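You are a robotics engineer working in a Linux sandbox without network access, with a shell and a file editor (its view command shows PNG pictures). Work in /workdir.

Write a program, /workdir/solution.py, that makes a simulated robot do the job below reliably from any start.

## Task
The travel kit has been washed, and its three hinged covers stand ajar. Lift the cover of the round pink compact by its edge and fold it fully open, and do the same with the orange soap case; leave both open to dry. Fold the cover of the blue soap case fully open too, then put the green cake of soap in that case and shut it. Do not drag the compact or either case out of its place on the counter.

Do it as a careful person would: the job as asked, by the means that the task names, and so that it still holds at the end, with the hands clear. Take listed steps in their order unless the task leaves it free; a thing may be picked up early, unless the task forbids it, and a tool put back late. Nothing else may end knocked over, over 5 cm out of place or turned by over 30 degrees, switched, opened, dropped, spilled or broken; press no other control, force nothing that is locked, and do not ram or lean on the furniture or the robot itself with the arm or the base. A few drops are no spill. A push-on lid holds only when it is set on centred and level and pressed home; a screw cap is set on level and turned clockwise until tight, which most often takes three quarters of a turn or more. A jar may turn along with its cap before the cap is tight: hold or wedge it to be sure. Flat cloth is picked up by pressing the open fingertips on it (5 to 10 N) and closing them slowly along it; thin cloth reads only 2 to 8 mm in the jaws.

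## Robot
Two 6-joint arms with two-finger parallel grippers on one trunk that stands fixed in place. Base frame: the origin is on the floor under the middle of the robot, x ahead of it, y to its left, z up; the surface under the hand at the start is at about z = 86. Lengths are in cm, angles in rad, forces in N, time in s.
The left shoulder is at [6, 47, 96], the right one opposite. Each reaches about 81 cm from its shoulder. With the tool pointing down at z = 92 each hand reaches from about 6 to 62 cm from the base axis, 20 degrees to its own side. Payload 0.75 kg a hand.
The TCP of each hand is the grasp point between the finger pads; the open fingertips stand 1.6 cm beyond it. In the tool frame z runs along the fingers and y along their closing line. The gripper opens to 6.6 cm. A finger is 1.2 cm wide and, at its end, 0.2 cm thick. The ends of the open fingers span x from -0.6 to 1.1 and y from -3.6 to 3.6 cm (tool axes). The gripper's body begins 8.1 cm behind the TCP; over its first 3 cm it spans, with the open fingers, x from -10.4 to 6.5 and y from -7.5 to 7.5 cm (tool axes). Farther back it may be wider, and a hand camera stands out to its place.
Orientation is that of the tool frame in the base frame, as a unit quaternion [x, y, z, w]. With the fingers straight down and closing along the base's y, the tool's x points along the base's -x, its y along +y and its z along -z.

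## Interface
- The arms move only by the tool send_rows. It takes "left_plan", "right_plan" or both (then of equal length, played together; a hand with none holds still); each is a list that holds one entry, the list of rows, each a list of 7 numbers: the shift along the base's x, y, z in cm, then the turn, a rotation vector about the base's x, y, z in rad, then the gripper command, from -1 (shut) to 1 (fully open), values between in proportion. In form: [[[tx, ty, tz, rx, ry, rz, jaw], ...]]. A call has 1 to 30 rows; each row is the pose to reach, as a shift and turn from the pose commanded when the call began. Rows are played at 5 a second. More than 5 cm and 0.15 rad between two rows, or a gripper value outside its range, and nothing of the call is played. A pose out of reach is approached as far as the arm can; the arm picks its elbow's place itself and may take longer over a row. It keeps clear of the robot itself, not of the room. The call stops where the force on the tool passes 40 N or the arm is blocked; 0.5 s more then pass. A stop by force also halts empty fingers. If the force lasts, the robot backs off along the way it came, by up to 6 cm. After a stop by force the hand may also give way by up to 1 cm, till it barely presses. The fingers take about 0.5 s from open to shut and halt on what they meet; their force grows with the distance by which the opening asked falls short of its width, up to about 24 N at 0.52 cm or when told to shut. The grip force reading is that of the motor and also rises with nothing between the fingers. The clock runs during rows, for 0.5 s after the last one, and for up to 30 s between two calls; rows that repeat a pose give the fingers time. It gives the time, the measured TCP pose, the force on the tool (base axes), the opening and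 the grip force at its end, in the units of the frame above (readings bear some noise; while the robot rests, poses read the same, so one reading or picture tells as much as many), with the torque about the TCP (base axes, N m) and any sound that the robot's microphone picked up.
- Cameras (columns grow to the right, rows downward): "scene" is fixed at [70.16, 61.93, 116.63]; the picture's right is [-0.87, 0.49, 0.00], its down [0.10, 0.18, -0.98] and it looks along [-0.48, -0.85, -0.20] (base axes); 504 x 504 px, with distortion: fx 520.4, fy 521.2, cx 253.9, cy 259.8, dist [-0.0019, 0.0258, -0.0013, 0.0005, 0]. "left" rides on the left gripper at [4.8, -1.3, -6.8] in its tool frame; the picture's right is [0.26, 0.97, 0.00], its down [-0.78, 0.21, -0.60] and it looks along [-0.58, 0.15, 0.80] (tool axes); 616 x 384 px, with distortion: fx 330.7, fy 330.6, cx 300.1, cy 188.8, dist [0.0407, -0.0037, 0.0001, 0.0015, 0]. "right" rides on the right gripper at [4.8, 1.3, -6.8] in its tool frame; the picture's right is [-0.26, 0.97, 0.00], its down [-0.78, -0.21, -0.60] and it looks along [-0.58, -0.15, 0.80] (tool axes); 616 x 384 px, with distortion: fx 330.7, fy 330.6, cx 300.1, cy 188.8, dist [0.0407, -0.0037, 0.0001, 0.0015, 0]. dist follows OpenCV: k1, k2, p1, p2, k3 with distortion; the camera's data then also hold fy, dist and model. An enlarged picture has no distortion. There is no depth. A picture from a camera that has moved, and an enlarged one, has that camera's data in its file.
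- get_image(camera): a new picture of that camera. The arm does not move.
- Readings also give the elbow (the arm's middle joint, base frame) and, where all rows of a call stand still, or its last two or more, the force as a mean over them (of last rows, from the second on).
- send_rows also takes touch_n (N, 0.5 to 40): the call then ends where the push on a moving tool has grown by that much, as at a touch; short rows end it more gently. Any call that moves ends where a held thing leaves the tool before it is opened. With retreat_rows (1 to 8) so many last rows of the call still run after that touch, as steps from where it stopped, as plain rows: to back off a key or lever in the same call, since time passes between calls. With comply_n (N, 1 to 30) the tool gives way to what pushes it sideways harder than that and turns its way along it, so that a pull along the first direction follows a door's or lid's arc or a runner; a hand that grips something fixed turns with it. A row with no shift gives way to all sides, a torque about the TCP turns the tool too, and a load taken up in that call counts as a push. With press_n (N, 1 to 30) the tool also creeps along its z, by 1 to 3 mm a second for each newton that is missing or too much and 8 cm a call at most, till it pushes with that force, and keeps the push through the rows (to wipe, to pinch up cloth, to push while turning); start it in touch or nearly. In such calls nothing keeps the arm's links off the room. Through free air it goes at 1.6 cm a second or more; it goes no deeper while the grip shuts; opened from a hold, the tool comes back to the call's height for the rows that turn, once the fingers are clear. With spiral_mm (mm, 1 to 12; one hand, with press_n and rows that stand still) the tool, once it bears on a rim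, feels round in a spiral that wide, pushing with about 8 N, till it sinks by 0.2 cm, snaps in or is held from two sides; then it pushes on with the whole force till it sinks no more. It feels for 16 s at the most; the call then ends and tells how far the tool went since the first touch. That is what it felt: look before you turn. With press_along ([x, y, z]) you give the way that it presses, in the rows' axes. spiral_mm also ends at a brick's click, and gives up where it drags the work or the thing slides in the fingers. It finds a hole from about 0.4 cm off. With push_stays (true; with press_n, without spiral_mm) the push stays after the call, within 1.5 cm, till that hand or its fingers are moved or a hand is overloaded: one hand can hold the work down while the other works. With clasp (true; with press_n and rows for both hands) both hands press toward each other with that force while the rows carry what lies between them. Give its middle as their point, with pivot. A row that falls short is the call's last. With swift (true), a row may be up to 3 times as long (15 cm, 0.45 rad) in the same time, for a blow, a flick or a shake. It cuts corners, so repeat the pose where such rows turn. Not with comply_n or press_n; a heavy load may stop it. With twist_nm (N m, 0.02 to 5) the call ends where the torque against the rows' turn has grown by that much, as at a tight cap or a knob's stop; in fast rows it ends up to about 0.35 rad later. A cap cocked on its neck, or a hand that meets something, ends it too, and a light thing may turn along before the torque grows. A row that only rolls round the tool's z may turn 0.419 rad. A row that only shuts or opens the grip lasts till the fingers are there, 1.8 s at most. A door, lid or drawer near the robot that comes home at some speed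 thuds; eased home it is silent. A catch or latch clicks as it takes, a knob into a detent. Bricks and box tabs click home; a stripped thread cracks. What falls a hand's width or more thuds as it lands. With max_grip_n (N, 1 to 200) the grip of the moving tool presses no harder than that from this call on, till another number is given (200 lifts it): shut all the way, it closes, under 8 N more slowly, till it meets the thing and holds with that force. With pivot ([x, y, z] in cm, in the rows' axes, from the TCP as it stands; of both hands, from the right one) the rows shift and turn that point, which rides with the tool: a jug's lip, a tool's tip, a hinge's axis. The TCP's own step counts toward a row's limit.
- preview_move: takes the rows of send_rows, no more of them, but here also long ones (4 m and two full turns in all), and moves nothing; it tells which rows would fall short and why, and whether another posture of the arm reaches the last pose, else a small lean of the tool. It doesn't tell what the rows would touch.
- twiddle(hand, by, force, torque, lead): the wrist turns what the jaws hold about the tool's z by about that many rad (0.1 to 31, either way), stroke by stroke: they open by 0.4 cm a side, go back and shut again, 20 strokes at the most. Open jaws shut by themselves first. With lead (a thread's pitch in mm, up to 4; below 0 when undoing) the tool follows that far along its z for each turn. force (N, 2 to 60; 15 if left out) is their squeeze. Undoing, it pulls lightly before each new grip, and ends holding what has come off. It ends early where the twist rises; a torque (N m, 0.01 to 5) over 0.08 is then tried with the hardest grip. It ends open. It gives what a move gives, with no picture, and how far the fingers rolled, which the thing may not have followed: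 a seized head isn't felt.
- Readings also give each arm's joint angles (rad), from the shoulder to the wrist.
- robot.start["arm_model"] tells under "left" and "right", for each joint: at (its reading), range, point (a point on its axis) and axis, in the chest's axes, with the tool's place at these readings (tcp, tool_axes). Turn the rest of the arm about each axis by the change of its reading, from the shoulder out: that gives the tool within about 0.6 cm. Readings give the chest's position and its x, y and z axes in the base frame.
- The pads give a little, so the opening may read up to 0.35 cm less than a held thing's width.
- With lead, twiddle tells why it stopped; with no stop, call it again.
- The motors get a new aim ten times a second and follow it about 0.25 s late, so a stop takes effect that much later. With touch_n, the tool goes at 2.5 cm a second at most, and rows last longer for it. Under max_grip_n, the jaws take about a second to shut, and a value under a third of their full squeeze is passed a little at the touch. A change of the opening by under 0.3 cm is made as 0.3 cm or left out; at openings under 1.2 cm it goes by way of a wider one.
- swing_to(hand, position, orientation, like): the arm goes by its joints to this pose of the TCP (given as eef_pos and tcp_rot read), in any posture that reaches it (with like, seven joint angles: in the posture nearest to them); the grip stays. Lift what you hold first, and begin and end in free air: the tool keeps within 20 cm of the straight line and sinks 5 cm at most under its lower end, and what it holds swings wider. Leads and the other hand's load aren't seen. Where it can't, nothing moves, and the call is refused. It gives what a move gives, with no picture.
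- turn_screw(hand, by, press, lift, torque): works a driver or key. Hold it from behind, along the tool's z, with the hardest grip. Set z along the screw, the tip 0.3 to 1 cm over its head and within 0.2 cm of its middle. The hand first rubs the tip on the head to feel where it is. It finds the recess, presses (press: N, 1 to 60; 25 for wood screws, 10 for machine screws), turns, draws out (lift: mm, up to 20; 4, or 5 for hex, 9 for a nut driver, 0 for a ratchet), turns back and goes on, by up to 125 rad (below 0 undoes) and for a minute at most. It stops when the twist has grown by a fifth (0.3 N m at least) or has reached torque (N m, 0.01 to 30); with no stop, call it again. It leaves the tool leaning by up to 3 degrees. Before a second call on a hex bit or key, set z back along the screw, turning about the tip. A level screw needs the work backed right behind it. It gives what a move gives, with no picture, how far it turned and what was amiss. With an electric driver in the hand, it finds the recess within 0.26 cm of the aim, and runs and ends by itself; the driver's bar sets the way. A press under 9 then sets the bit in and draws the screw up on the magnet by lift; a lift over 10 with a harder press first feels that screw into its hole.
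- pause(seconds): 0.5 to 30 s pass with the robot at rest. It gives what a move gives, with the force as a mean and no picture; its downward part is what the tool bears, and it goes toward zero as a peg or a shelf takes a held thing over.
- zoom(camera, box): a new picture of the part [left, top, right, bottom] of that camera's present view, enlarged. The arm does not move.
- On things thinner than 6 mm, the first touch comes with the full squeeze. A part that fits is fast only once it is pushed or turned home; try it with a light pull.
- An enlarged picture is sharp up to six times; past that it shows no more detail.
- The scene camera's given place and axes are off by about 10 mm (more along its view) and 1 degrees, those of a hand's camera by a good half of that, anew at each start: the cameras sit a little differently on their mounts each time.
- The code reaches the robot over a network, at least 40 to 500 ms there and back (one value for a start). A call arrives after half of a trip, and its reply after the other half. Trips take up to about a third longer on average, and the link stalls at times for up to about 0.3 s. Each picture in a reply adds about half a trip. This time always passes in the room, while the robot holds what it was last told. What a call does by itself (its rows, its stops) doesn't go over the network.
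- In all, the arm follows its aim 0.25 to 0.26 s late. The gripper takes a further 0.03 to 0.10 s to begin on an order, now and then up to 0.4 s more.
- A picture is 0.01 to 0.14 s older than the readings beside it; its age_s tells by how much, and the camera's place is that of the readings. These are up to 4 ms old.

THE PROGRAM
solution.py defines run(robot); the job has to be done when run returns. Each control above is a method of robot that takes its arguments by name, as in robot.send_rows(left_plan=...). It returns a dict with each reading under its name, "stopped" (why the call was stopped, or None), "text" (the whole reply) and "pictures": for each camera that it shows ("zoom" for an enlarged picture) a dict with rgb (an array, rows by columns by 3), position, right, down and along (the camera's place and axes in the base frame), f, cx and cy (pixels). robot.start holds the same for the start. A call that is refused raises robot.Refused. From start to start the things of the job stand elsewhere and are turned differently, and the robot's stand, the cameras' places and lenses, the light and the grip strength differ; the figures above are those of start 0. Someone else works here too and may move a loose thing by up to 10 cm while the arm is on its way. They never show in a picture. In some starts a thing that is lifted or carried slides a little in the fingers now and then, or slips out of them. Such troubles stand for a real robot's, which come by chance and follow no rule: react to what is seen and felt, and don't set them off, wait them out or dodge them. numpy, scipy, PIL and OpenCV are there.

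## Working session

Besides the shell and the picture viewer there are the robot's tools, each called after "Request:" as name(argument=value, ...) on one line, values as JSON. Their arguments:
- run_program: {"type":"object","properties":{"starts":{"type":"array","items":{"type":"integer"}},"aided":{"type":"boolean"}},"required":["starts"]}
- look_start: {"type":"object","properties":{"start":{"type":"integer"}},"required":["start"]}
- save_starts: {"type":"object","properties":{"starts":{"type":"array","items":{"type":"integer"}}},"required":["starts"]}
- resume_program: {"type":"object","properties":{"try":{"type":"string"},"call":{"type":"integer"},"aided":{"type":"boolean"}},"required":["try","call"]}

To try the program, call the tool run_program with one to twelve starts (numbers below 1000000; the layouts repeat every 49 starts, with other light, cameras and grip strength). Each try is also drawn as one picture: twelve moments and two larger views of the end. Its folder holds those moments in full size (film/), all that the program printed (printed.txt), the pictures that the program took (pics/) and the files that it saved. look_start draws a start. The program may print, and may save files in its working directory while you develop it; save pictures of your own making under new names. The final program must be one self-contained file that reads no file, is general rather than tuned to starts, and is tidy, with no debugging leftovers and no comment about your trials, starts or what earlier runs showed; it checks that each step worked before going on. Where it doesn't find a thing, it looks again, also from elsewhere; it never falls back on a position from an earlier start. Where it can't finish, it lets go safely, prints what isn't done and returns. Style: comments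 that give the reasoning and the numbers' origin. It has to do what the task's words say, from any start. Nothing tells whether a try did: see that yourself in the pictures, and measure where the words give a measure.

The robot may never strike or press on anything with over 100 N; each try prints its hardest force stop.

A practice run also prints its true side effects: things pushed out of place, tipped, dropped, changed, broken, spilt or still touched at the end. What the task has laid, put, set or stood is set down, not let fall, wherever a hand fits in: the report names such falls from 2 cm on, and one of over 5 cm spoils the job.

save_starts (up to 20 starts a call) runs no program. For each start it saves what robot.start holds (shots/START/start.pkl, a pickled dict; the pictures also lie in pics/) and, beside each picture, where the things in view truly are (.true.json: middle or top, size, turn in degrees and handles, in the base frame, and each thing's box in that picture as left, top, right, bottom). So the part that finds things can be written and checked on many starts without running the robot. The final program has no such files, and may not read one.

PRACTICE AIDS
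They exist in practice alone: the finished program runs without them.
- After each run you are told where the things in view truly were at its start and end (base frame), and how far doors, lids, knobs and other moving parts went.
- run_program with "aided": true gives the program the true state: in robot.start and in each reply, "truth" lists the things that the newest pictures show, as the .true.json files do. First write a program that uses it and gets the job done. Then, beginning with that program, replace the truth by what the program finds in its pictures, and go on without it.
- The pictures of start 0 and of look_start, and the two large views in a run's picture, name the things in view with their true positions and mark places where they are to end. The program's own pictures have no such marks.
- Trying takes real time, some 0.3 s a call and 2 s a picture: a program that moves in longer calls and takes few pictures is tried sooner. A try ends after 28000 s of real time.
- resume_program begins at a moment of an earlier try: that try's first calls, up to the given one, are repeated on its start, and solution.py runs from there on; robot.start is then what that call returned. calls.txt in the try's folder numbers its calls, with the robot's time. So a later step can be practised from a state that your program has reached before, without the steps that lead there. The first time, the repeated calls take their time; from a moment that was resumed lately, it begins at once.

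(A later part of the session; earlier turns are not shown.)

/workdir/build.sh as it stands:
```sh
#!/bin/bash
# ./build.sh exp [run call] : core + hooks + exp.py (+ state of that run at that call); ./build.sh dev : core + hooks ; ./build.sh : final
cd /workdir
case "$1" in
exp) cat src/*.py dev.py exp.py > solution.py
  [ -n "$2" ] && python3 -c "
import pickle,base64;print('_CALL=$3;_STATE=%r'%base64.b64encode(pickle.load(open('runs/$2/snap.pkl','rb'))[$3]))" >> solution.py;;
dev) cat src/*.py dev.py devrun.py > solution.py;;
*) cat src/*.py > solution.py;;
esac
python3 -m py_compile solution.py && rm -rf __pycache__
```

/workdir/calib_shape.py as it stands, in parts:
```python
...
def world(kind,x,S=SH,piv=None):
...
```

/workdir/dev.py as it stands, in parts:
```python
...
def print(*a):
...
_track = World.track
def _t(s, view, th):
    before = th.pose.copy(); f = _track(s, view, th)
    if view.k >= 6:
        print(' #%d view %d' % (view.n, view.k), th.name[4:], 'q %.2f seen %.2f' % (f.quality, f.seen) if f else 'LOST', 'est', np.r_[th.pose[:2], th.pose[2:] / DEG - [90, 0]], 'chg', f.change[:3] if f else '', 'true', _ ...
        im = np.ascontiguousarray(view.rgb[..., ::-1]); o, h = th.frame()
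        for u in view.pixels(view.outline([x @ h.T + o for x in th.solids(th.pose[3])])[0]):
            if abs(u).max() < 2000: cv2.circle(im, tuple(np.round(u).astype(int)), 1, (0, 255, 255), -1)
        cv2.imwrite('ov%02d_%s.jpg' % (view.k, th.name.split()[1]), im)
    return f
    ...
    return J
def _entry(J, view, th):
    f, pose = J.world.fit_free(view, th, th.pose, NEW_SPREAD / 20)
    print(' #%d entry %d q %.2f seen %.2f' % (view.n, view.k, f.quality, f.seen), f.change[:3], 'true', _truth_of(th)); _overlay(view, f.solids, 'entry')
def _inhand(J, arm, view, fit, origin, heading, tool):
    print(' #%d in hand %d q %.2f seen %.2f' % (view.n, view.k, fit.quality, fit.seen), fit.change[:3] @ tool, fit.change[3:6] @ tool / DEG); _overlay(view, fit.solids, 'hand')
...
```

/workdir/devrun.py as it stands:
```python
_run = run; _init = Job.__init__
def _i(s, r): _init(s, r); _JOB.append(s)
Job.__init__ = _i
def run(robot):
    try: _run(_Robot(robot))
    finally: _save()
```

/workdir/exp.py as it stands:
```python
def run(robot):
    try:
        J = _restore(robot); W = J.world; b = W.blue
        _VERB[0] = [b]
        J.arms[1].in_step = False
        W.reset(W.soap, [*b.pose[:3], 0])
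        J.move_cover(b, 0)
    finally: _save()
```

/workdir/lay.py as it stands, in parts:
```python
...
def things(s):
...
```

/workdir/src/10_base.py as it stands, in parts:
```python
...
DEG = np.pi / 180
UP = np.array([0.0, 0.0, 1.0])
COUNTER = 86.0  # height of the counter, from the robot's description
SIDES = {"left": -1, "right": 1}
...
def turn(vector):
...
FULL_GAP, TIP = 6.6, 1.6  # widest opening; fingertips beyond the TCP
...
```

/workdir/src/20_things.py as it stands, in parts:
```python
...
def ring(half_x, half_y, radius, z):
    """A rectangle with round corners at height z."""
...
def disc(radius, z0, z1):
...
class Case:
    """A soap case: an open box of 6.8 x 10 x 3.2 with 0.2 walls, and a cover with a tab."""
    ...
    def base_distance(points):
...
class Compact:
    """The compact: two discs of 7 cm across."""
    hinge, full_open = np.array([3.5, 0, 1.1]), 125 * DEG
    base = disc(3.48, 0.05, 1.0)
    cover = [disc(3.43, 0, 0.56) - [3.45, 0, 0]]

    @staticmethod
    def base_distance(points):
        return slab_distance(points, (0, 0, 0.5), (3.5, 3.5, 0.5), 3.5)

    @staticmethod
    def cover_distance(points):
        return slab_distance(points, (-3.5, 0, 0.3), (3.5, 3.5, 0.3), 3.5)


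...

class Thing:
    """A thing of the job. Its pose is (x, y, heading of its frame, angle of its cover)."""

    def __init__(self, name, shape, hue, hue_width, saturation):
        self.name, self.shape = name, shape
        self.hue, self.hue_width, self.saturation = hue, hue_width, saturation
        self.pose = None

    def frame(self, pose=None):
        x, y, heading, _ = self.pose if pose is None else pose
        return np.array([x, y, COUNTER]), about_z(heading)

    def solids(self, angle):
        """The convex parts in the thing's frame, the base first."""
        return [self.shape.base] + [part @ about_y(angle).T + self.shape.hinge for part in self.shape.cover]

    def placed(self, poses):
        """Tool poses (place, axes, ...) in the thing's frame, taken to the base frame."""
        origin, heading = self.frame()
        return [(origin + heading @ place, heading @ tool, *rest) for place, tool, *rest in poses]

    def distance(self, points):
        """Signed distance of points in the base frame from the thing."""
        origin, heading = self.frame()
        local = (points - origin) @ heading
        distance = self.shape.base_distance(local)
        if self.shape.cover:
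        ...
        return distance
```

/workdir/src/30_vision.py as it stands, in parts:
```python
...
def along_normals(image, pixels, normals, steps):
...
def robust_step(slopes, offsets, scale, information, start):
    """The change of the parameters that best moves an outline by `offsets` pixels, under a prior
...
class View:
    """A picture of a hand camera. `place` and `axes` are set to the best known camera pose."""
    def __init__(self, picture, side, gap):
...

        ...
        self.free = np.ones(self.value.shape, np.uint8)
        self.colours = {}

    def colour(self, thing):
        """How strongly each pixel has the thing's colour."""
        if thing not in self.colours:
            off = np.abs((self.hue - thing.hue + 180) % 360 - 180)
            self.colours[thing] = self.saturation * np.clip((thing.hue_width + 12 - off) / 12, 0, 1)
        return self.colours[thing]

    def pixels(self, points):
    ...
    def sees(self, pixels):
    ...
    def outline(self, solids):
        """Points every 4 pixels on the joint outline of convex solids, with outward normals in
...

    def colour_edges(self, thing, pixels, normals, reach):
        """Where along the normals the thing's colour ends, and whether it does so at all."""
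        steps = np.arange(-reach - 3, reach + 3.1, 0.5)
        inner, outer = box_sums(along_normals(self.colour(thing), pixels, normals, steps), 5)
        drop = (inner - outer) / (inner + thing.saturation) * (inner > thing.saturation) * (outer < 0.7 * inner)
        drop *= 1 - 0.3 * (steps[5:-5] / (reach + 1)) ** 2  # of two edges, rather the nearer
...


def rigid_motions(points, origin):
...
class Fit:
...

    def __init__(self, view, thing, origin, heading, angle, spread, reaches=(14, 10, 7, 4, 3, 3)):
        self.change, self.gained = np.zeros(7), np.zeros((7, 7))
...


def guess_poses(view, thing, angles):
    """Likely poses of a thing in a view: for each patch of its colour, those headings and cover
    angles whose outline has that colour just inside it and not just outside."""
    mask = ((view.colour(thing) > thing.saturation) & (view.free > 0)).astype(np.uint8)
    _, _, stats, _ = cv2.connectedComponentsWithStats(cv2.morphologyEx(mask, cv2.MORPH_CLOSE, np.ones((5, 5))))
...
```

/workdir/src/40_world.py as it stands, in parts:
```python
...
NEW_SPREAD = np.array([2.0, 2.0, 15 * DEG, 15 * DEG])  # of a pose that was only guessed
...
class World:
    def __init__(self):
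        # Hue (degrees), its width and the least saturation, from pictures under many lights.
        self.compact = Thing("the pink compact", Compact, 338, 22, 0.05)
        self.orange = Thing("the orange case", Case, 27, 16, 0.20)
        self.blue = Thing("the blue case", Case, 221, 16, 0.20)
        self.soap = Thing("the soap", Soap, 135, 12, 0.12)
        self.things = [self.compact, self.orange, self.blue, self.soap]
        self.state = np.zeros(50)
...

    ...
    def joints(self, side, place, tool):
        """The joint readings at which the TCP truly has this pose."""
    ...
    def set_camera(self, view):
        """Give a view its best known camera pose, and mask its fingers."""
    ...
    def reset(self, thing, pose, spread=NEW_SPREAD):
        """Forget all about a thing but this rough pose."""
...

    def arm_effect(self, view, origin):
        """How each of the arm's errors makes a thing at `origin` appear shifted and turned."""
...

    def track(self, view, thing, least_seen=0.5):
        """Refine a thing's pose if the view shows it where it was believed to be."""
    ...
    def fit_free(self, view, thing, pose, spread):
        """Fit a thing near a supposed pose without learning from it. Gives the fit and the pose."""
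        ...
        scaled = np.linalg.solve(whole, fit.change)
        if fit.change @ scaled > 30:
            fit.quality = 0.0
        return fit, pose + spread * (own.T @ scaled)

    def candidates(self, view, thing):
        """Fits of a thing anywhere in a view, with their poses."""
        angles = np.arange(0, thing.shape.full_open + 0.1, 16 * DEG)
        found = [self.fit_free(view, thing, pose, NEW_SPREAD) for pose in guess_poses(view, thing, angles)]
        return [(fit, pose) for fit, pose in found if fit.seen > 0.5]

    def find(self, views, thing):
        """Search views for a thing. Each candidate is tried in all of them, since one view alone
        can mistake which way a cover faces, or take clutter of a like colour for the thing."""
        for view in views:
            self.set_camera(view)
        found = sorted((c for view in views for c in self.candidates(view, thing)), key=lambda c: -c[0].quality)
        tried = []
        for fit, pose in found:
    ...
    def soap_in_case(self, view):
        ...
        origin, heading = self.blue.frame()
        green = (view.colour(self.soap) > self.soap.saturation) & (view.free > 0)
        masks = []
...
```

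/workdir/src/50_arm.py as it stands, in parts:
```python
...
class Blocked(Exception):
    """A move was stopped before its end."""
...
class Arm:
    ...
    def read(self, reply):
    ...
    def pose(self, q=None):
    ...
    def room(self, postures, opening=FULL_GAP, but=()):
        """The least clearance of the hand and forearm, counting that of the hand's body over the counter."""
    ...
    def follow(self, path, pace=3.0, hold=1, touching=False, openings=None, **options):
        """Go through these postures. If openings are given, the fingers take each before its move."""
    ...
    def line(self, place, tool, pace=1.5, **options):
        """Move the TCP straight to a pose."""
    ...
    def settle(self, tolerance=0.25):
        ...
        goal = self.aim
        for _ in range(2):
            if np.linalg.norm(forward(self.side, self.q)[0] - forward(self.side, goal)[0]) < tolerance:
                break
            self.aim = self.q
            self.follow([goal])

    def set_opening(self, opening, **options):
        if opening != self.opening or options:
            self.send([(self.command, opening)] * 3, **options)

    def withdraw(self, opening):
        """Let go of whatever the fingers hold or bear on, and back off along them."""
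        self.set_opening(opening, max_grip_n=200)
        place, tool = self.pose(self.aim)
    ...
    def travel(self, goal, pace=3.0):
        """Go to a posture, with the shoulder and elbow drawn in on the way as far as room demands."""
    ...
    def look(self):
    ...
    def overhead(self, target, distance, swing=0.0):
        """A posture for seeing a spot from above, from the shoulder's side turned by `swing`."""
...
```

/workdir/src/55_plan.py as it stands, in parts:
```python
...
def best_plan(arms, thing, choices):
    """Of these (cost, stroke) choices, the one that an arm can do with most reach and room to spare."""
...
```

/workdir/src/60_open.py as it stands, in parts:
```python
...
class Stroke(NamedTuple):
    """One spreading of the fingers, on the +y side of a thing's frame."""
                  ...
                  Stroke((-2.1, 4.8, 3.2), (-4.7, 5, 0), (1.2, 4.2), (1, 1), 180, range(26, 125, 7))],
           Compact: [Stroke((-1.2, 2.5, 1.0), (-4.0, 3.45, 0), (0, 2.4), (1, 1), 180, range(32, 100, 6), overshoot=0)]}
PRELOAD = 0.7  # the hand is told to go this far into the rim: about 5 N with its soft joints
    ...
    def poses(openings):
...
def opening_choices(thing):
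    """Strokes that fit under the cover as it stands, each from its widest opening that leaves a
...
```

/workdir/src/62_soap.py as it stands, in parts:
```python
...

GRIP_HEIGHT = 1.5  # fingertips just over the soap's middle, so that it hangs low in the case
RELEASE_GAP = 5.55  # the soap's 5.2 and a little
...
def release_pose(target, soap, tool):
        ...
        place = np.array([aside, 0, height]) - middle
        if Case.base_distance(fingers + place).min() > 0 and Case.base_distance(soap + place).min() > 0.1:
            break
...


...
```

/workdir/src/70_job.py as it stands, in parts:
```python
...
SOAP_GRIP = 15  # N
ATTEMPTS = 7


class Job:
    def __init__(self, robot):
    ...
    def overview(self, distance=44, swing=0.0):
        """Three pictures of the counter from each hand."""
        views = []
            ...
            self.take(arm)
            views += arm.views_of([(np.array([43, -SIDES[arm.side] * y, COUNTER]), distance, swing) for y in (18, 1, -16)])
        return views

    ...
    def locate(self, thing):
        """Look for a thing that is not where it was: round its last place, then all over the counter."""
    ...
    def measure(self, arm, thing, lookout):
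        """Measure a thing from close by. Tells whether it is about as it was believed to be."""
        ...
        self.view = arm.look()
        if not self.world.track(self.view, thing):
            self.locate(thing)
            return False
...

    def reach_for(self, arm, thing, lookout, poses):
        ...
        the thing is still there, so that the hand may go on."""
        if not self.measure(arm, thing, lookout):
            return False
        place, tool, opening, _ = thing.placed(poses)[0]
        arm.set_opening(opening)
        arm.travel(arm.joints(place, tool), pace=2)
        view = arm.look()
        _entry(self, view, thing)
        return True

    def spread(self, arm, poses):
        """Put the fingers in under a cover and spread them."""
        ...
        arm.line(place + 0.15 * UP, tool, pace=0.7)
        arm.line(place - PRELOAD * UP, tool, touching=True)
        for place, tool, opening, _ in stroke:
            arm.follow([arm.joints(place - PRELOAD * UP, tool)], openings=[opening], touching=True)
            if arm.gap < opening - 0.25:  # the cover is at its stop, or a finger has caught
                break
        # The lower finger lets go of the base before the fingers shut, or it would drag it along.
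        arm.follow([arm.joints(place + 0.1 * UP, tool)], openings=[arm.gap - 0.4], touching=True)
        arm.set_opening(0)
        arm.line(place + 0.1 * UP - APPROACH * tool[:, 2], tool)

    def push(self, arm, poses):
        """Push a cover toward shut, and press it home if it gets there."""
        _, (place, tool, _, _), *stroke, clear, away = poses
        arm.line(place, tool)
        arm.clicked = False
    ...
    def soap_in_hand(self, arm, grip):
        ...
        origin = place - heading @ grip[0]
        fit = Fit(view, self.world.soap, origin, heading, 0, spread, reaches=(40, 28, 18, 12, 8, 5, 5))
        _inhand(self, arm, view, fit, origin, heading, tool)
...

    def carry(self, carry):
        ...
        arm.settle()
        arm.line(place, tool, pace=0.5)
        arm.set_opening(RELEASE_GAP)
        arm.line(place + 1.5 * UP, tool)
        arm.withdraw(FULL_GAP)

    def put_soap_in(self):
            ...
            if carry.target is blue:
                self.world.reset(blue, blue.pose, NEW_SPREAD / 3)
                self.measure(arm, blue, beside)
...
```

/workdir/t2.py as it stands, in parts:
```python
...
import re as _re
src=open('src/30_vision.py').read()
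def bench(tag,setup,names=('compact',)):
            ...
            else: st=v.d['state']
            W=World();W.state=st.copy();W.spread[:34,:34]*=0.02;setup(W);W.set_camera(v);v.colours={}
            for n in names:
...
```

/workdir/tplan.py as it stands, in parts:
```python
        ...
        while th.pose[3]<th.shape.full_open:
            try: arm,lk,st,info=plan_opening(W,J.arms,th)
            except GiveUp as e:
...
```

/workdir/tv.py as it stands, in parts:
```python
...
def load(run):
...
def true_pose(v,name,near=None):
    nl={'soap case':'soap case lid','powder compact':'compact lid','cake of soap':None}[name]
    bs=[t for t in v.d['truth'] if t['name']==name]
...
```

```bash
cd /workdir && cat > tcov2.py <<'E'
exec(open('tv.py').read())
class R: start=pickle.load(open('shots/0/start.pkl','rb'))
L=pickle.load(open('layouts.pkl','rb'));L=[L[s] for s in range(49)]
for k in('compact','orange','blue','soap'): a=np.array([o[k][:2] for o in L]);print(k,a.min(0),a.max(0))
J=Job(R);W=J.world
pts=[(*o[k][:2],k=='soap') for o in L for k in('compact','orange','blue','soap')]
pts+=[(x,y,1) for x in range(22,63,4) for y in range(-28,40,4)]
P=[ring(4.5,4.5,4,2)[::2]+[x,y,COUNTER] for x,y,_ in pts];wt=np.r_[np.ones(196),np.full(len(pts)-196,0.4)]
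C=[]
for arm in J.arms:
    v=View(R.start['pictures'][arm.side],arm.side,FULL_GAP)
    for x,y in product(range(24,56,4),range(-20,36,4)):
        for d in (44,36):
            q=arm.overhead(np.array([x,-SIDES[arm.side]*y,COUNTER]),d)
            if q is not None and arm.room([q])>3: break
        else: continue
        v.joints=q;W.set_camera(v)
        C.append(((arm.side,x,y,d),np.array([v.sees(v.pixels(p)).mean()>0.85 and np.linalg.norm(p[0]-v.place)<58 for p in P],int)))
D={c[0]:c[1] for c in C};K=[k[1:] for k in D if k[0]=='left' and ('right',*k[1:]) in D];M=np.array([D[('left',*k)]+D[('right',*k)] for k in K])
def cost(S): n=M[S].sum(0);return (wt*np.array([10,2,0.4,0])[np.minimum(n,3)]).sum()
rng=np.random.default_rng(0)
for N in (3,4,5):
    best=None
    for t in range(20):
        S=list(rng.integers(len(K),size=N))
        for it in range(3):
            for i in range(N): S[i]=min(range(len(K)),key=lambda j:cost(S[:i]+[j]+S[i+1:]))
        if best is None or cost(S)<cost(best): best=S
    n=M[best].sum(0);print(N,sorted(K[j] for j in best),cost(best),np.bincount(n[:196]),np.bincount(n[196:]))
E
python3 tcov2.py
```

```text
compact [ 32.8 -31.2] [56.8  0. ]
orange [22.8  1.8] [46.8 33. ]
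blue [ 35.5 -15.5] [62.6 15.3]
soap [ 22.2 -26.8] [45.1 13. ]
3 [(28, 4, 44), (36, 28, 44), (48, 12, 44)] 222.56 [  0  14 142  36   4] [ 21  47 101  16   2]
4 [(28, 0, 44), (32, 20, 44), (48, 12, 44), (48, 28, 44)] 104.96000000000001 [ 0  7 77 78 34] [ 2 50 76 41 18]
5 [(24, 12, 44), (28, 20, 44), (44, 20, 44), (48, 8, 44), (48, 28, 44)] 43.52 [  0   1  31 125  37   2] [ 1 16 77 67 25  1]
```

```bash
cd /workdir && cat > t6.py <<'E'
exec(open('tv.py').read())
out=[]
for run,k,n in eval(sys.argv[1]):
    v=[v for v in load(run) if v.k==k][0]
    W=World();W.state=v.d['state'].copy();W.spread[:34,:34]*=0.05;W.set_camera(v)
    th=getattr(W,n);i=W.things.index(th);nm={'compact':'powder compact','soap':'cake of soap'}.get(n,'soap case')
    p=true_pose(v,nm,v.d['poses'][i][:2]);f,_=W.fit_free(v,th,p,NEW_SPREAD)
    print(run,k,'true',p[:2],p[2:]/DEG,'q %.2f seen %.2f'%(f.quality,f.seen))
    G=guess_poses(v,th,np.arange(0,th.shape.full_open+0.1,16*DEG))
    for g in G[:10]:
        f,q=W.fit_free(v,th,g,NEW_SPREAD);print('   ',np.r_[g[:2],g[2:]/DEG].round(),'q %.2f seen %.2f'%(f.quality,f.seen),np.r_[q[:2],q[2:]/DEG].round())
    im=v.rgb[...,::-1].copy();im[(v.colour(th)>th.saturation)&(v.free>0)]//=np.array([1,4,4],np.uint8);out.append(im)
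cv2.imwrite('v/m.png',np.vstack([np.hstack(out[:2]),np.hstack(out[2:4])]))
E
python3 t6.py "[('022_start3',28,'compact'),('022_start1',12,'compact'),('022_start2',11,'orange'),('022_start2',9,'blue')]"
```

```text
022_start3 28 true [ 49.2 -14.1] [ 39.  117.6] q 0.53 seen 0.83
    [ 55.  -9. 180.  16.] q 0.82 seen 0.66 [ 55.  -9. 182.  18.]
    [ 55.  -9. 240.  32.] q 0.67 seen 0.63 [ 55.  -9. 241.  45.]
    [ 55.  -9. 285.  16.] q 0.69 seen 0.70 [ 55.  -9. 287.  14.]
    [ 55.  -9. 210.  32.] q 0.81 seen 0.66 [ 55.  -9. 216.  16.]
    [ 55.  -9. 225.  64.] q 0.94 seen 0.64 [ 56.  -9. 213.  72.]
022_start1 12 true [ 52.3 -14.9] [  3. 125.] q 0.73 seen 1.00
    [ 52. -15.   0. 112.] q 0.46 seen 1.00 [ 52. -15.  -8. 104.]
    [ 52. -15. 315. 112.] q 0.49 seen 1.00 [ 52. -15. 315. 108.]
    [ 53. -16. 225.   0.] q 0.72 seen 1.00 [ 52. -15. 229. -11.]
    [ 53. -16. 180.   0.] q 0.63 seen 1.00 [ 52. -15. 186. -12.]
    [ 53. -16. 270.   0.] q 0.83 seen 1.00 [ 52. -15. 272.   0.]
022_start2 11 true [39.8 32.9] [ 0.  59.5] q 0.77 seen 1.00
    [ 88.  51. 270.   0.] q 0.00 seen 0.00 [ 88.  51. 270.   0.]
    [87. 51. 90.  0.] q 0.00 seen 0.00 [87. 51. 90.  0.]
    [65. 46. 60. 80.] q 0.15 seen 0.38 [64. 46. 59. 88.]
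    [ 93.  48. 105.  64.] q 0.04 seen 0.90 [ 93.  48. 104.  64.]
    [ 66.  46. 135.  80.] q 0.13 seen 0.46 [ 66.  46. 135.  89.]
022_start2 9 true [61.5 14.8] [235.   29.8] q 0.59 seen 1.00
    [ 61.  15. 240.  32.] q 0.60 seen 1.00 [ 61.  14. 234.  38.]
    [61. 15. 60. 16.] q 0.54 seen 1.00 [62. 15. 61. 30.]
    [ 61.  15. 240.   0.] q 0.65 seen 1.00 [ 61.  15. 232.   9.]
    [ 59.  18. 150.  48.] q 0.41 seen 0.90 [ 60.  18. 153.  32.]
    [ 63.  16. 105.  32.] q 0.27 seen 1.00 [ 62.  16. 100.  38.]
```

View /workdir/v/m.png

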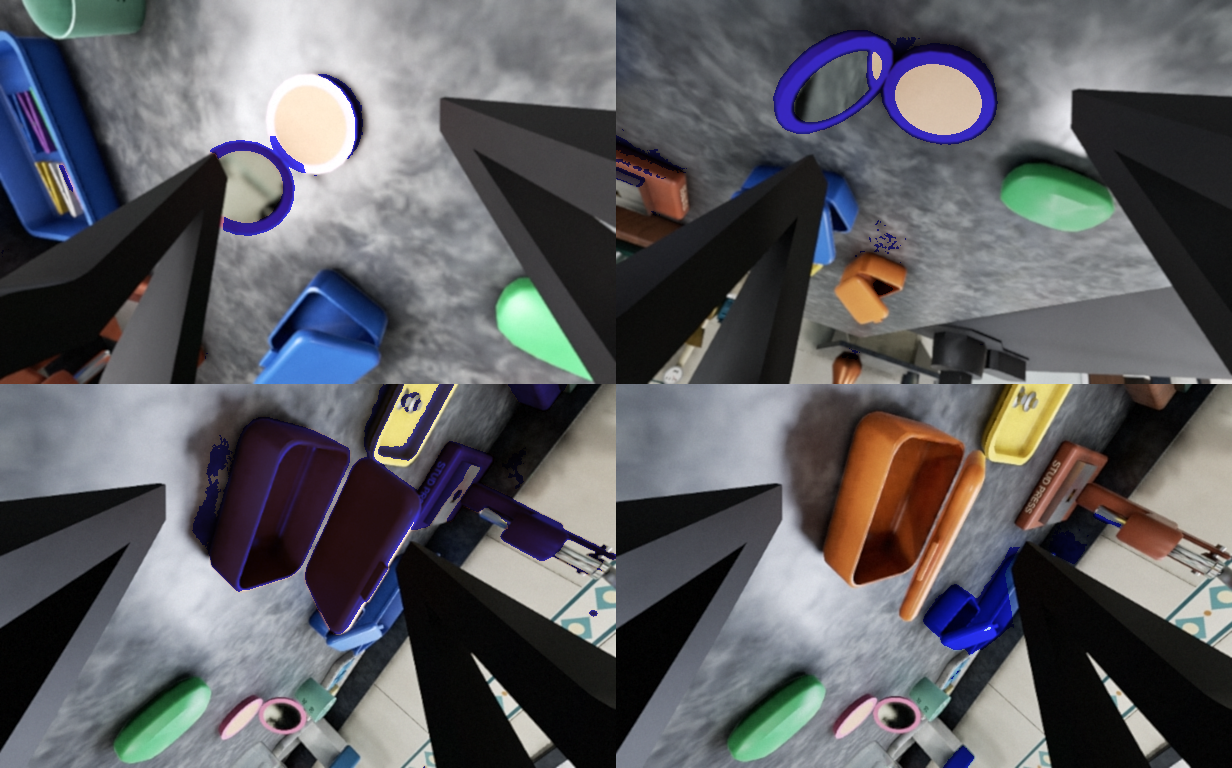

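```bash
cd /workdir && cat > ed.py <<'E'
def sub(f,a,b):
    s=open('src/'+f).read();assert s.count(a)==1,(f,a,s.count(a));open('src/'+f,'w').write(s.replace(a,b))
E
python3 - <<'E'
from ed import sub
sub('20_things.py','''class Thing:
    """A thing of the job. Its pose is (x, y, heading of its frame, angle of its cover)."""

    def __init__(self, name, shape, hue, hue_width, saturation):
        self.name, self.shape = name, shape
        self.hue, self.hue_width, self.saturation = hue, hue_width, saturation
        self.pose = None
''','''class Colour(NamedTuple):
    """Hue (degrees), its width and the least saturation, from pictures under many lights."""
    hue: float
    width: float
    saturation: float


PINK, BEIGE, ORANGE = Colour(338, 22, 0.05), Colour(28, 14, 0.10), Colour(27, 16, 0.20)
BLUE, GREEN = Colour(221, 16, 0.20), Colour(142, 19, 0.10)


class Thing:
    """A thing of the job. Its pose is (x, y, heading of its frame, angle of its cover)."""

    def __init__(self, name, shape, colour):
        self.name, self.shape, self.colour = name, shape, colour
        self.pose = None
''')
sub('20_things.py','''    """The compact: two discs of 7 cm across."""''','''    """The compact: two discs of 7 cm across, with powder in the lower one."""''')
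sub('20_things.py','''    cover = [disc(3.43, 0, 0.56) - [3.45, 0, 0]]
''','''    cover = [disc(3.43, 0, 0.56) - [3.45, 0, 0]]
    powder = disc(2.9, 1.0, 1.02)
''')
sub('30_vision.py','''    def colour(self, thing):
        """How strongly each pixel has the thing's colour."""
        if thing not in self.colours:
            off = np.abs((self.hue - thing.hue + 180) % 360 - 180)
            self.colours[thing] = self.saturation * np.clip((thing.hue_width + 12 - off) / 12, 0, 1)
        return self.colours[thing]
''','''    def strength(self, colour):
        """How strongly each pixel has this colour."""
        if colour not in self.strengths:
            off = np.abs((self.hue - colour.hue + 180) % 360 - 180)
            self.strengths[colour] = self.saturation * np.clip((colour.width + 12 - off) / 12, 0, 1)
        return self.strengths[colour]

    def mask(self, colour):
        return ((self.strength(colour) > colour.saturation) & (self.free > 0)).astype(np.uint8)
''')
sub('30_vision.py','self.colours = {}','self.strengths = {}')
sub('30_vision.py','''    def colour_edges(self, thing, pixels, normals, reach):
        """Where along the normals the thing's colour ends, and whether it does so at all."""''','''    def colour_edges(self, colour, pixels, normals, reach):
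        """Where along the normals a colour ends, and whether it does so at all."""''')
sub('30_vision.py','along_normals(self.colour(thing), pixels','along_normals(self.strength(colour), pixels')
sub('30_vision.py','(inner + thing.saturation) * (inner > thing.saturation)','(inner + colour.saturation) * (inner > colour.saturation)')
s=open('src/30_vision.py').read()
a=s.index('    def __init__(self, view, thing, origin, heading, angle');b=s.index('def guess_poses')
s=s[:a]+'''    def __init__(self, view, thing, origin, heading, angle, spread):
        self.change, self.gained = np.zeros(7), np.zeros((7, 7))
        self.quality = self.seen = self.length = 0.0
        prior, per_cm = np.linalg.inv(spread), view.focal[0] / np.linalg.norm(origin - view.place)
        for reach in (*np.geomspace(2 * per_cm, 3, 6).round(), 3):  # edges are sought up to 2 cm away
            place, frame = origin + self.change[:3], turn(self.change[3:6]) @ heading
            self.solids = [solid @ frame.T + place for solid in thing.solids(angle + self.change[6])]
            outlines = [(thing.colour, *view.outline(self.solids))]
            if thing.shape is Compact:  # glare can turn its rim white, but not the powder
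                powder = view.outline([Compact.powder @ frame.T + place, self.solids[1]])
                outlines.append((BEIGE, *[column[powder[2] == 0] for column in powder]))
            edges = [(points, normals, part, *view.colour_edges(colour, view.pixels(points), normals, reach))
                     for colour, points, normals, part in outlines]
            points, normals, part, offsets, found = map(np.concatenate, zip(*edges))
            visible = view.sees(view.pixels(points))
            if visible.sum() < 20:
                self.quality = 0.0
                return
            found &= visible
            swing = np.cross(frame[:, 1], points - place - frame @ thing.shape.hinge) * (part > 0)[:, None]
            slopes = view.slopes(points, normals, rigid_motions(points, place) + [swing])
            step, self.gained = robust_step(slopes[found], offsets[found], reach / 5, prior, self.change)
            self.change += step
            # Quality: the share of the visible outline that lies on an edge, to a pixel or 0.6 mm.
            misses = (offsets - slopes @ step)[found] / max(1, 0.06 * per_cm)
            self.quality = np.exp(-0.5 * misses ** 2).sum() / visible.sum()
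            self.seen, self.length = visible.mean(), 4 * visible.sum() / per_cm


'''+s[b:]
s=s.replace("mask = ((view.colour(thing) > thing.saturation) & (view.free > 0)).astype(np.uint8)","mask = view.mask(thing.colour)")
open('src/30_vision.py','w').write(s)
sub('40_world.py','''        # Hue (degrees), its width and the least saturation, from pictures under many lights.
        self.compact = Thing("the pink compact", Compact, 338, 22, 0.05)
        self.orange = Thing("the orange case", Case, 27, 16, 0.20)
        self.blue = Thing("the blue case", Case, 221, 16, 0.20)
        self.soap = Thing("the soap", Soap, 135, 12, 0.12)
''','''        self.compact, self.soap = Thing("the pink compact", Compact, PINK), Thing("the soap", Soap, GREEN)
        self.orange, self.blue = Thing("the orange case", Case, ORANGE), Thing("the blue case", Case, BLUE)
''')
sub('40_world.py','green = (view.colour(self.soap) > self.soap.saturation) & (view.free > 0)','green = view.mask(GREEN)')
sub('40_world.py','''    def candidates(self, view, thing):
        """Fits of a thing anywhere in a view, with their poses."""
        angles = np.arange(0, thing.shape.full_open + 0.1, 16 * DEG)
        found = [self.fit_free(view, thing, pose, NEW_SPREAD) for pose in guess_poses(view, thing, angles)]
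        return [(fit, pose) for fit, pose in found if fit.seen > 0.5]

    def find(self, views, thing):
        """Search views for a thing. Each candidate is tried in all of them, since one view alone
        can mistake which way a cover faces, or take clutter of a like colour for the thing."""
        for view in views:
            self.set_camera(view)
        found = sorted((c for view in views for c in self.candidates(view, thing)), key=lambda c: -c[0].quality)
''','''    def candidates(self, view, thing, anywhere):
        """Fits of a thing with their poses: near its last place, and anywhere in the view if asked."""
        angles = np.arange(0, thing.shape.full_open + 0.1, 16 * DEG)
        guesses = [np.r_[thing.pose[:3], angle] for angle in angles] if thing.pose is not None else []
        guesses += guess_poses(view, thing, angles) if anywhere else []
        found = [self.fit_free(view, thing, pose, NEW_SPREAD) for pose in guesses]
        return [(fit, pose) for fit, pose in found if fit.seen > 0.5]

    def find(self, views, thing):
        """Search views for a thing. Each candidate is tried in all of them. One view alone can
        mistake which way a cover faces, or take clutter of a like colour for the thing, so it is
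        only searched near the thing's last place."""
        for view in views:
            self.set_camera(view)
        found = sorted((c for view in views for c in self.candidates(view, thing, len(views) > 1)),
                       key=lambda c: -c[0].quality)
''')
sub('70_job.py',', reaches=(40, 28, 18, 12, 8, 5, 5))',')')
E
sed -i 's/v.colours={}/v.strengths={}/' t2.py
cat > t7.py <<'E'
exec(open('t2.py').read().split("if __name__")[0])
t=time.time();bench('now',lambda W:0,('compact','orange','blue','soap'));print(time.time()-t)
for r,z in ((2.8,1.0),(2.85,1.0),(2.95,1.0),(3.0,1.0),(2.9,1.05),(2.9,.95),(2.9,1.1)):
    Compact.powder=disc(r,z,z+.02);bench((r,z),lambda W:0)
E
python3 t7.py
```

```text
now compact 52 q pct [0.59 0.62 0.65 0.73 0.77] head [0.56 1.9 ] ang [0.54 1.54]
now orange 19 q pct [0.77 0.78 0.84 0.9  0.93] head [0.23 0.55] ang [0.26 0.77]
now blue 49 q pct [0.44 0.55 0.73 0.83 0.87] head [0.53 1.34] ang [0.57 1.21]
now soap 42 q pct [0.28 0.37 0.63 0.7  0.79] head [1.26 3.34] ang [0. 0.]
13.305179119110107
(2.8, 1.0) compact 52 q pct [0.65 0.67 0.73 0.79 0.81] head [0.4  1.66] ang [0.34 1.6 ]
(2.85, 1.0) compact 52 q pct [0.63 0.65 0.7  0.78 0.81] head [0.51 1.64] ang [0.48 1.25]
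(2.95, 1.0) compact 52 q pct [0.53 0.56 0.62 0.67 0.74] head [0.64 1.96] ang [0.75 1.84]
(3.0, 1.0) compact 52 q pct [0.5  0.52 0.57 0.63 0.7 ] head [0.61 2.03] ang [0.93 2.05]
(2.9, 1.05) compact 52 q pct [0.57 0.6  0.65 0.72 0.76] head [0.52 1.83] ang [0.54 1.58]
(2.9, 0.95) compact 52 q pct [0.58 0.62 0.67 0.73 0.78] head [0.55 1.93] ang [0.6  1.66]
(2.9, 1.1) compact 52 q pct [0.57 0.59 0.64 0.71 0.73] head [0.48 1.76] ang [0.41 1.71]
```

```bash
cd /workdir && sed -i 's/powder = disc(2.9, 1.0, 1.02)/powder = disc(2.79, 1.0, 1.02)/' src/20_things.py && python3 - <<'E'
from ed import sub
sub('40_world.py','''        if fit.change @ scaled > 30:
            fit.quality = 0.0
        return fit, pose + spread * (own.T @ scaled)''','''        pose = pose + spread * (own.T @ scaled)
        if fit.change @ scaled > 30 or not -8 * DEG < pose[3] < thing.shape.full_open + 8 * DEG:
            fit.quality = 0.0
        return fit, pose''')
sub('70_job.py','''        """Three pictures of the counter from each hand."""''','''        """Pictures of the counter from each hand."""''')
sub('70_job.py','''[(np.array([43, -SIDES[arm.side] * y, COUNTER]), distance, swing) for y in (18, 1, -16)]''','''[(np.array([x, -SIDES[arm.side] * y, COUNTER]), distance, swing) for x, y in OVERVIEW]''')
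sub('70_job.py','''ATTEMPTS = 7
''','''ATTEMPTS = 7
# Spots to look at (ahead, and to the arm's own side), so that the counter within reach shows twice.
OVERVIEW = ((48, 28), (48, 12), (28, 0), (32, 20))
''')
sub('70_job.py','''        if not self.world.track(self.view, thing):
            self.locate(thing)''','''        if not self.world.track(self.view, thing) and not self.world.find([self.view], thing):
            self.locate(thing)''')
sub('70_job.py','''        if not self.measure(arm, thing, lookout):
            return False
        place, tool, opening, _ = thing.placed(poses)[0]
        arm.set_opening(opening)
        arm.travel(arm.joints(place, tool), pace=2)
        view = arm.look()
        _entry(self, view, thing)
        return True
''','''        for _ in range(2):
            if not self.measure(arm, thing, lookout):
                return False
            place, tool, opening, _ = thing.placed(poses)[0]
            arm.set_opening(opening)
            arm.travel(arm.joints(place, tool), pace=2)
            # This closest picture counts most. If the fingers hide too much, a second look from
            # the lookout has to do for showing that nobody moved the thing.
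            self.world.loosen(thing, NEW_SPREAD / 12)
            if self.world.track(arm.look(), thing, least_seen=0.15):
                break
        return True
''')
sub('40_world.py','''    def arm_effect(self''','''    def loosen(self, thing, spread):
        """Allow for a thing having moved by about this much."""
        self.spread[self.slot[thing], self.slot[thing]] += np.diag(spread ** 2)

    def arm_effect(self''')
sub('70_job.py','''        arm.line(place - PRELOAD * UP, tool, touching=True)
        for place, tool, opening, _ in stroke:
            arm.follow([arm.joints(place - PRELOAD * UP, tool)], openings=[opening], touching=True)
            if arm.gap < opening - 0.25:  # the cover is at its stop, or a finger has caught
                break
        # The lower finger lets go of the base before the fingers shut, or it would drag it along.
        arm.follow([arm.joints(place + 0.1 * UP, tool)], openings=[arm.gap - 0.4], touching=True)
''','''        arm.line(place - PRELOAD * UP, tool, touching=True)
        # On the base, the hand stays behind its aim. If it does not, the base is lower or was missed.
        sunk = max(place[2] - arm.pose()[0][2], 0)
        if sunk > 0.15:
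            arm.line(place - (sunk + PRELOAD) * UP, tool, touching=True)
            if place[2] - arm.pose()[0][2] > min(sunk + 0.3, 0.7):
                raise Blocked("the lower finger does not meet the base")
        for place, tool, opening, _ in stroke:
            arm.follow([arm.joints(place - (sunk + PRELOAD) * UP, tool)], openings=[opening], touching=True)
            if arm.gap < opening - 0.25:  # the cover is at its stop, or a finger has caught
                break
        # The lower finger lets go of the base before the fingers shut, or it would drag it along.
        arm.follow([arm.joints(place + (0.1 - sunk) * UP, tool)], openings=[arm.gap - 0.4], touching=True)
''')
sub('70_job.py','''        arm.line(place, tool, pace=0.5)
        arm.set_opening(RELEASE_GAP)
        arm.line(place + 1.5 * UP, tool)
        arm.withdraw(FULL_GAP)
''','''        # Fingers that cannot open are against the case's walls, and would lift it: try higher.
        for higher in (0, 0.35, 0.7, 1.2):
            arm.line(place + higher * UP, tool, pace=0.5)
            arm.set_opening(RELEASE_GAP)
            if arm.gap > RELEASE_GAP - 0.1:
                break
            arm.set_opening(arm.gap - 0.35)
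        arm.line(place + 2 * UP, tool)
        arm.withdraw(FULL_GAP)
''')
sub('62_soap.py',"GRIP_HEIGHT = 1.5  # fingertips just over the soap's middle, so that it hangs low in the case","GRIP_HEIGHT = 1.7  # fingertips high on the soap's upright sides, so that it hangs low in the case")
sub('62_soap.py',"if Case.base_distance(fingers + place).min() > 0 and","if Case.base_distance(fingers + place - 0.25 * UP).min() > 0 and")
sub('60_open.py',"Stroke((-1.2, 2.5, 1.0), (-4.0, 3.45, 0), (0, 2.4), (1, 1), 180, range(32, 100, 6), overshoot=0)","Stroke((-1.1, 2.15, 1.0), (-4.1, 3.45, 0), (0, 2.6), (1, 1), 180, range(32, 100, 6), overshoot=0)")
sub('70_job.py',"self.world.reset(blue, blue.pose, NEW_SPREAD / 3)","self.world.loosen(blue, NEW_SPREAD / 3)")
E
python3 tstroke.py o0; python3 - <<'E'
s=open('dev.py').read()
s=s.replace("def _t(s, view, th):","def _t(s, view, th, **k):").replace("f = _track(s, view, th)","f = _track(s, view, th, **k)").replace("if view.k >= 6:","if view.k >= 8:").replace("view %d' % (view.n, view.k)","%s %d' % (view.n, 'entry' if k else 'view', view.k)")
a=s.index('def _entry');b=s.index('def _inhand');s=s[:a]+s[b:]
open('dev.py','w').write(s)
s=open('tplan.py').read()
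s=s[:s.index('            try: arm')]+'''            try: arm,lk,st,info=best_plan(J.arms,th,opening_choices(th))
            except GiveUp as e:
                line+=' | %s FAIL at %.0f'%(th.name[4],th.pose[3]/DEG)
                th.pose[3]=66*DEG if th.pose[3]<0.6 else th.shape.full_open;continue
            line+=' | %s%d b%d'%(arm.side[0],info[0],info[3])+(' r%.1f'%info[6])*int(info[6]<1.5)+(' e%.2f'%info[4])*int(info[4]<0.7)+(' j%.1f'%info[5])*int(info[5]>0.5)+(' x%.1f'%info[7])*int(info[7]>0.5);th.pose[3]=min(st[-1][3]+DEG,th.shape.full_open)
    print(line,flush=True)
'''
open('tplan.py','w').write(s)
E
sed -i 's/V\[6\]/V[8]/g; s/v.k<6/v.k<8/g' t3.py; (python3 tplan.py $(seq 0 24) > v/p1.txt &  python3 tplan.py $(seq 25 48) > v/p2.txt; wait); cat v/p1.txt v/p2.txt
```

```text
o0 32 [a47 g0.0 el59 az73] [a55 g1.3 el56 az55] [a125 g5.6 el59 az68] low 5.2 slit 0.04 A-base 0.00 B-base 0.06 tipz 1.0 body 5.2
o0 68 [a36 g0.0 el47 az83] [a48 g1.3 el42 az72] [a125 g5.9 el43 az82] low 2.5 slit 0.55 A-base -0.00 B-base 0.10 tipz 1.0 body 6.2
o0 98 [a36 g0.0 el36 az94] [a48 g1.3 el29 az87] [a125 g5.9 el36 az85] low -0.1 slit 0.55 A-base -0.01 B-base 0.13 tipz 0.9 body 6.5
 0 | r0 b50 | l0 b0 | l3 b6 | r0 b6 | r4 b56
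 1 | r0 b56 | l0 b6 | l3 b6 | l1 b42 | r5 b75
 2 | r0 b56 | l0 b6 | l3 b6 | l1 b49 | l5 b54
 3 | r0 b56 | l0 b0 | l3 b6 | r1 b42 r1.2 | r6 b61
 4 | r0 b44 | l0 b6 | l3 b6 | r0 b12 | r3 b0
 5 | r0 b56 | l0 b0 | l3 b6 | l0 b12 | l3 b6
 6 | r0 b44 | l0 b0 | l3 b6 | r1 b28 | r4 b42
 7 | r0 b56 | l0 b6 | l3 b6 | l1 b49 | l4 b56
 8 | r0 b56 | l0 b0 | l3 b6 | r1 b56 | r5 b110 r0.7
 9 | r0 b38 | l0 b12 | l3 b6 | r1 b42 | r5 b40
10 | r0 b50 | l0 b0 | l3 b6 | r0 b12 | r5 b33 r1.1
11 | r0 b50 | l0 b0 | l3 b6 | r1 b70 | r5 b26
12 | r0 b56 | l0 b6 | l3 b6 | r0 b12 | l5 b47
13 | r0 b56 | l0 b0 | l3 b6 | l1 b42 | r5 b61
14 | r0 b50 | l0 b12 | l3 b6 | l1 b63 | l5 b61
15 | r0 b62 | l0 b6 | l3 b6 | l1 b63 | l5 b61
16 | r0 b50 | l0 b0 | l3 b0 | r1 b56 | r5 b61
17 | r0 b62 | l0 b6 | l3 b6 | r2 b80 r1.0 | r5 b82
18 | r0 b50 | l0 b6 | l3 b6 | l1 b35 | l4 b56
19 | r0 b56 | l0 b0 | l3 b6 | l1 b35 | l4 b35
20 | r0 b56 | l0 b6 | l3 b6 | l1 b70 r-0.1 | l6 b75 r0.2
21 | r0 b56 | l0 b0 | l3 b6 | l1 b42 | l6 b26 r0.9
22 | r0 b56 | l0 b6 | l3 b6 | l2 b90 r1.0 | l6 b96
23 | r0 b56 | l0 b0 | l3 b6 | r0 b6 | l4 b28
24 | r0 b56 | l0 b0 | l3 b6 | l1 b42 | r5 b89
25 | r0 b56 | l0 b0 | l3 b6 | l1 b42 | l4 b49
26 | r0 b56 | l0 b6 | l3 b6 | l1 b21 | l4 b49
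27 | r0 b62 | l0 b6 | l3 b6 | r0 b6 | l4 b35
28 | r0 b56 | l0 b6 | l3 b6 | l2 b95 r0.7 | r6 b124 r-0.3
29 | r0 b56 | l0 b0 | l3 b6 | r0 b0 | l6 b54 r-0.5
30 | r0 b44 | l1 b28 | l4 b14 | l1 b49 | r5 b82
31 | r0 b62 | l0 b6 | l3 b6 | l1 b42 | l4 b49
32 | r0 b62 | l0 b6 | l3 b6 | l2 b75 r0.8 | l6 b26
33 | r0 b56 | l0 b0 | l3 b6 | r2 b80 r-0.3 | r5 b82 r-0.3
34 | r0 b62 | l0 b6 | l3 b6 | l1 b63 | l5 b61
35 | r0 b44 | l1 b35 | l4 b28 | l1 b42 | l4 b56
36 | r0 b50 | l0 b0 | l3 b6 | r2 b85 r1.1 | r5 b75
37 | r0 b50 | l0 b12 | l3 b6 | r1 b35 | r4 b35
38 | r0 b56 | l0 b0 | l3 b6 | r2 b90 r0.1 j0.6 | r6 b40
39 | r0 b50 | l0 b0 | l3 b6 | l2 b80 r1.5 | l5 b75
40 | r0 b56 | l0 b6 | l3 b6 | r2 b75 r0.9 j0.8 | r6 b68
41 | r0 b50 | l0 b0 | l3 b6 | r0 b12 | r6 b40
42 | r0 b50 | l0 b0 | l3 b6 | l0 b18 | r6 b117 r0.1
43 | r0 b62 | l0 b6 | l3 b6 | r2 b90 r-0.2 e0.64 j0.6 | l6 b124 r1.3
44 | r0 b50 | l0 b0 | l3 b0 | l1 b35 | l4 b28
45 | r0 b56 | l0 b0 | l3 b0 | r0 b12 | r4 b49 r1.3
46 | r0 b62 | l0 b6 | l3 b6 | l1 b63 | l6 b40
47 | r0 b56 | l0 b6 | l3 b6 | l0 b0 r0.9 e0.69 | l6 b54 r0.5
48 | r0 b56 | l0 b6 | l3 b6 | r2 b100 r-0.2 e0.42 j0.7 | r6 b117 r0.4 e0.47 j0.7
```

```bash
cd /workdir
./build.sh dev
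```

```text
(no output)
```

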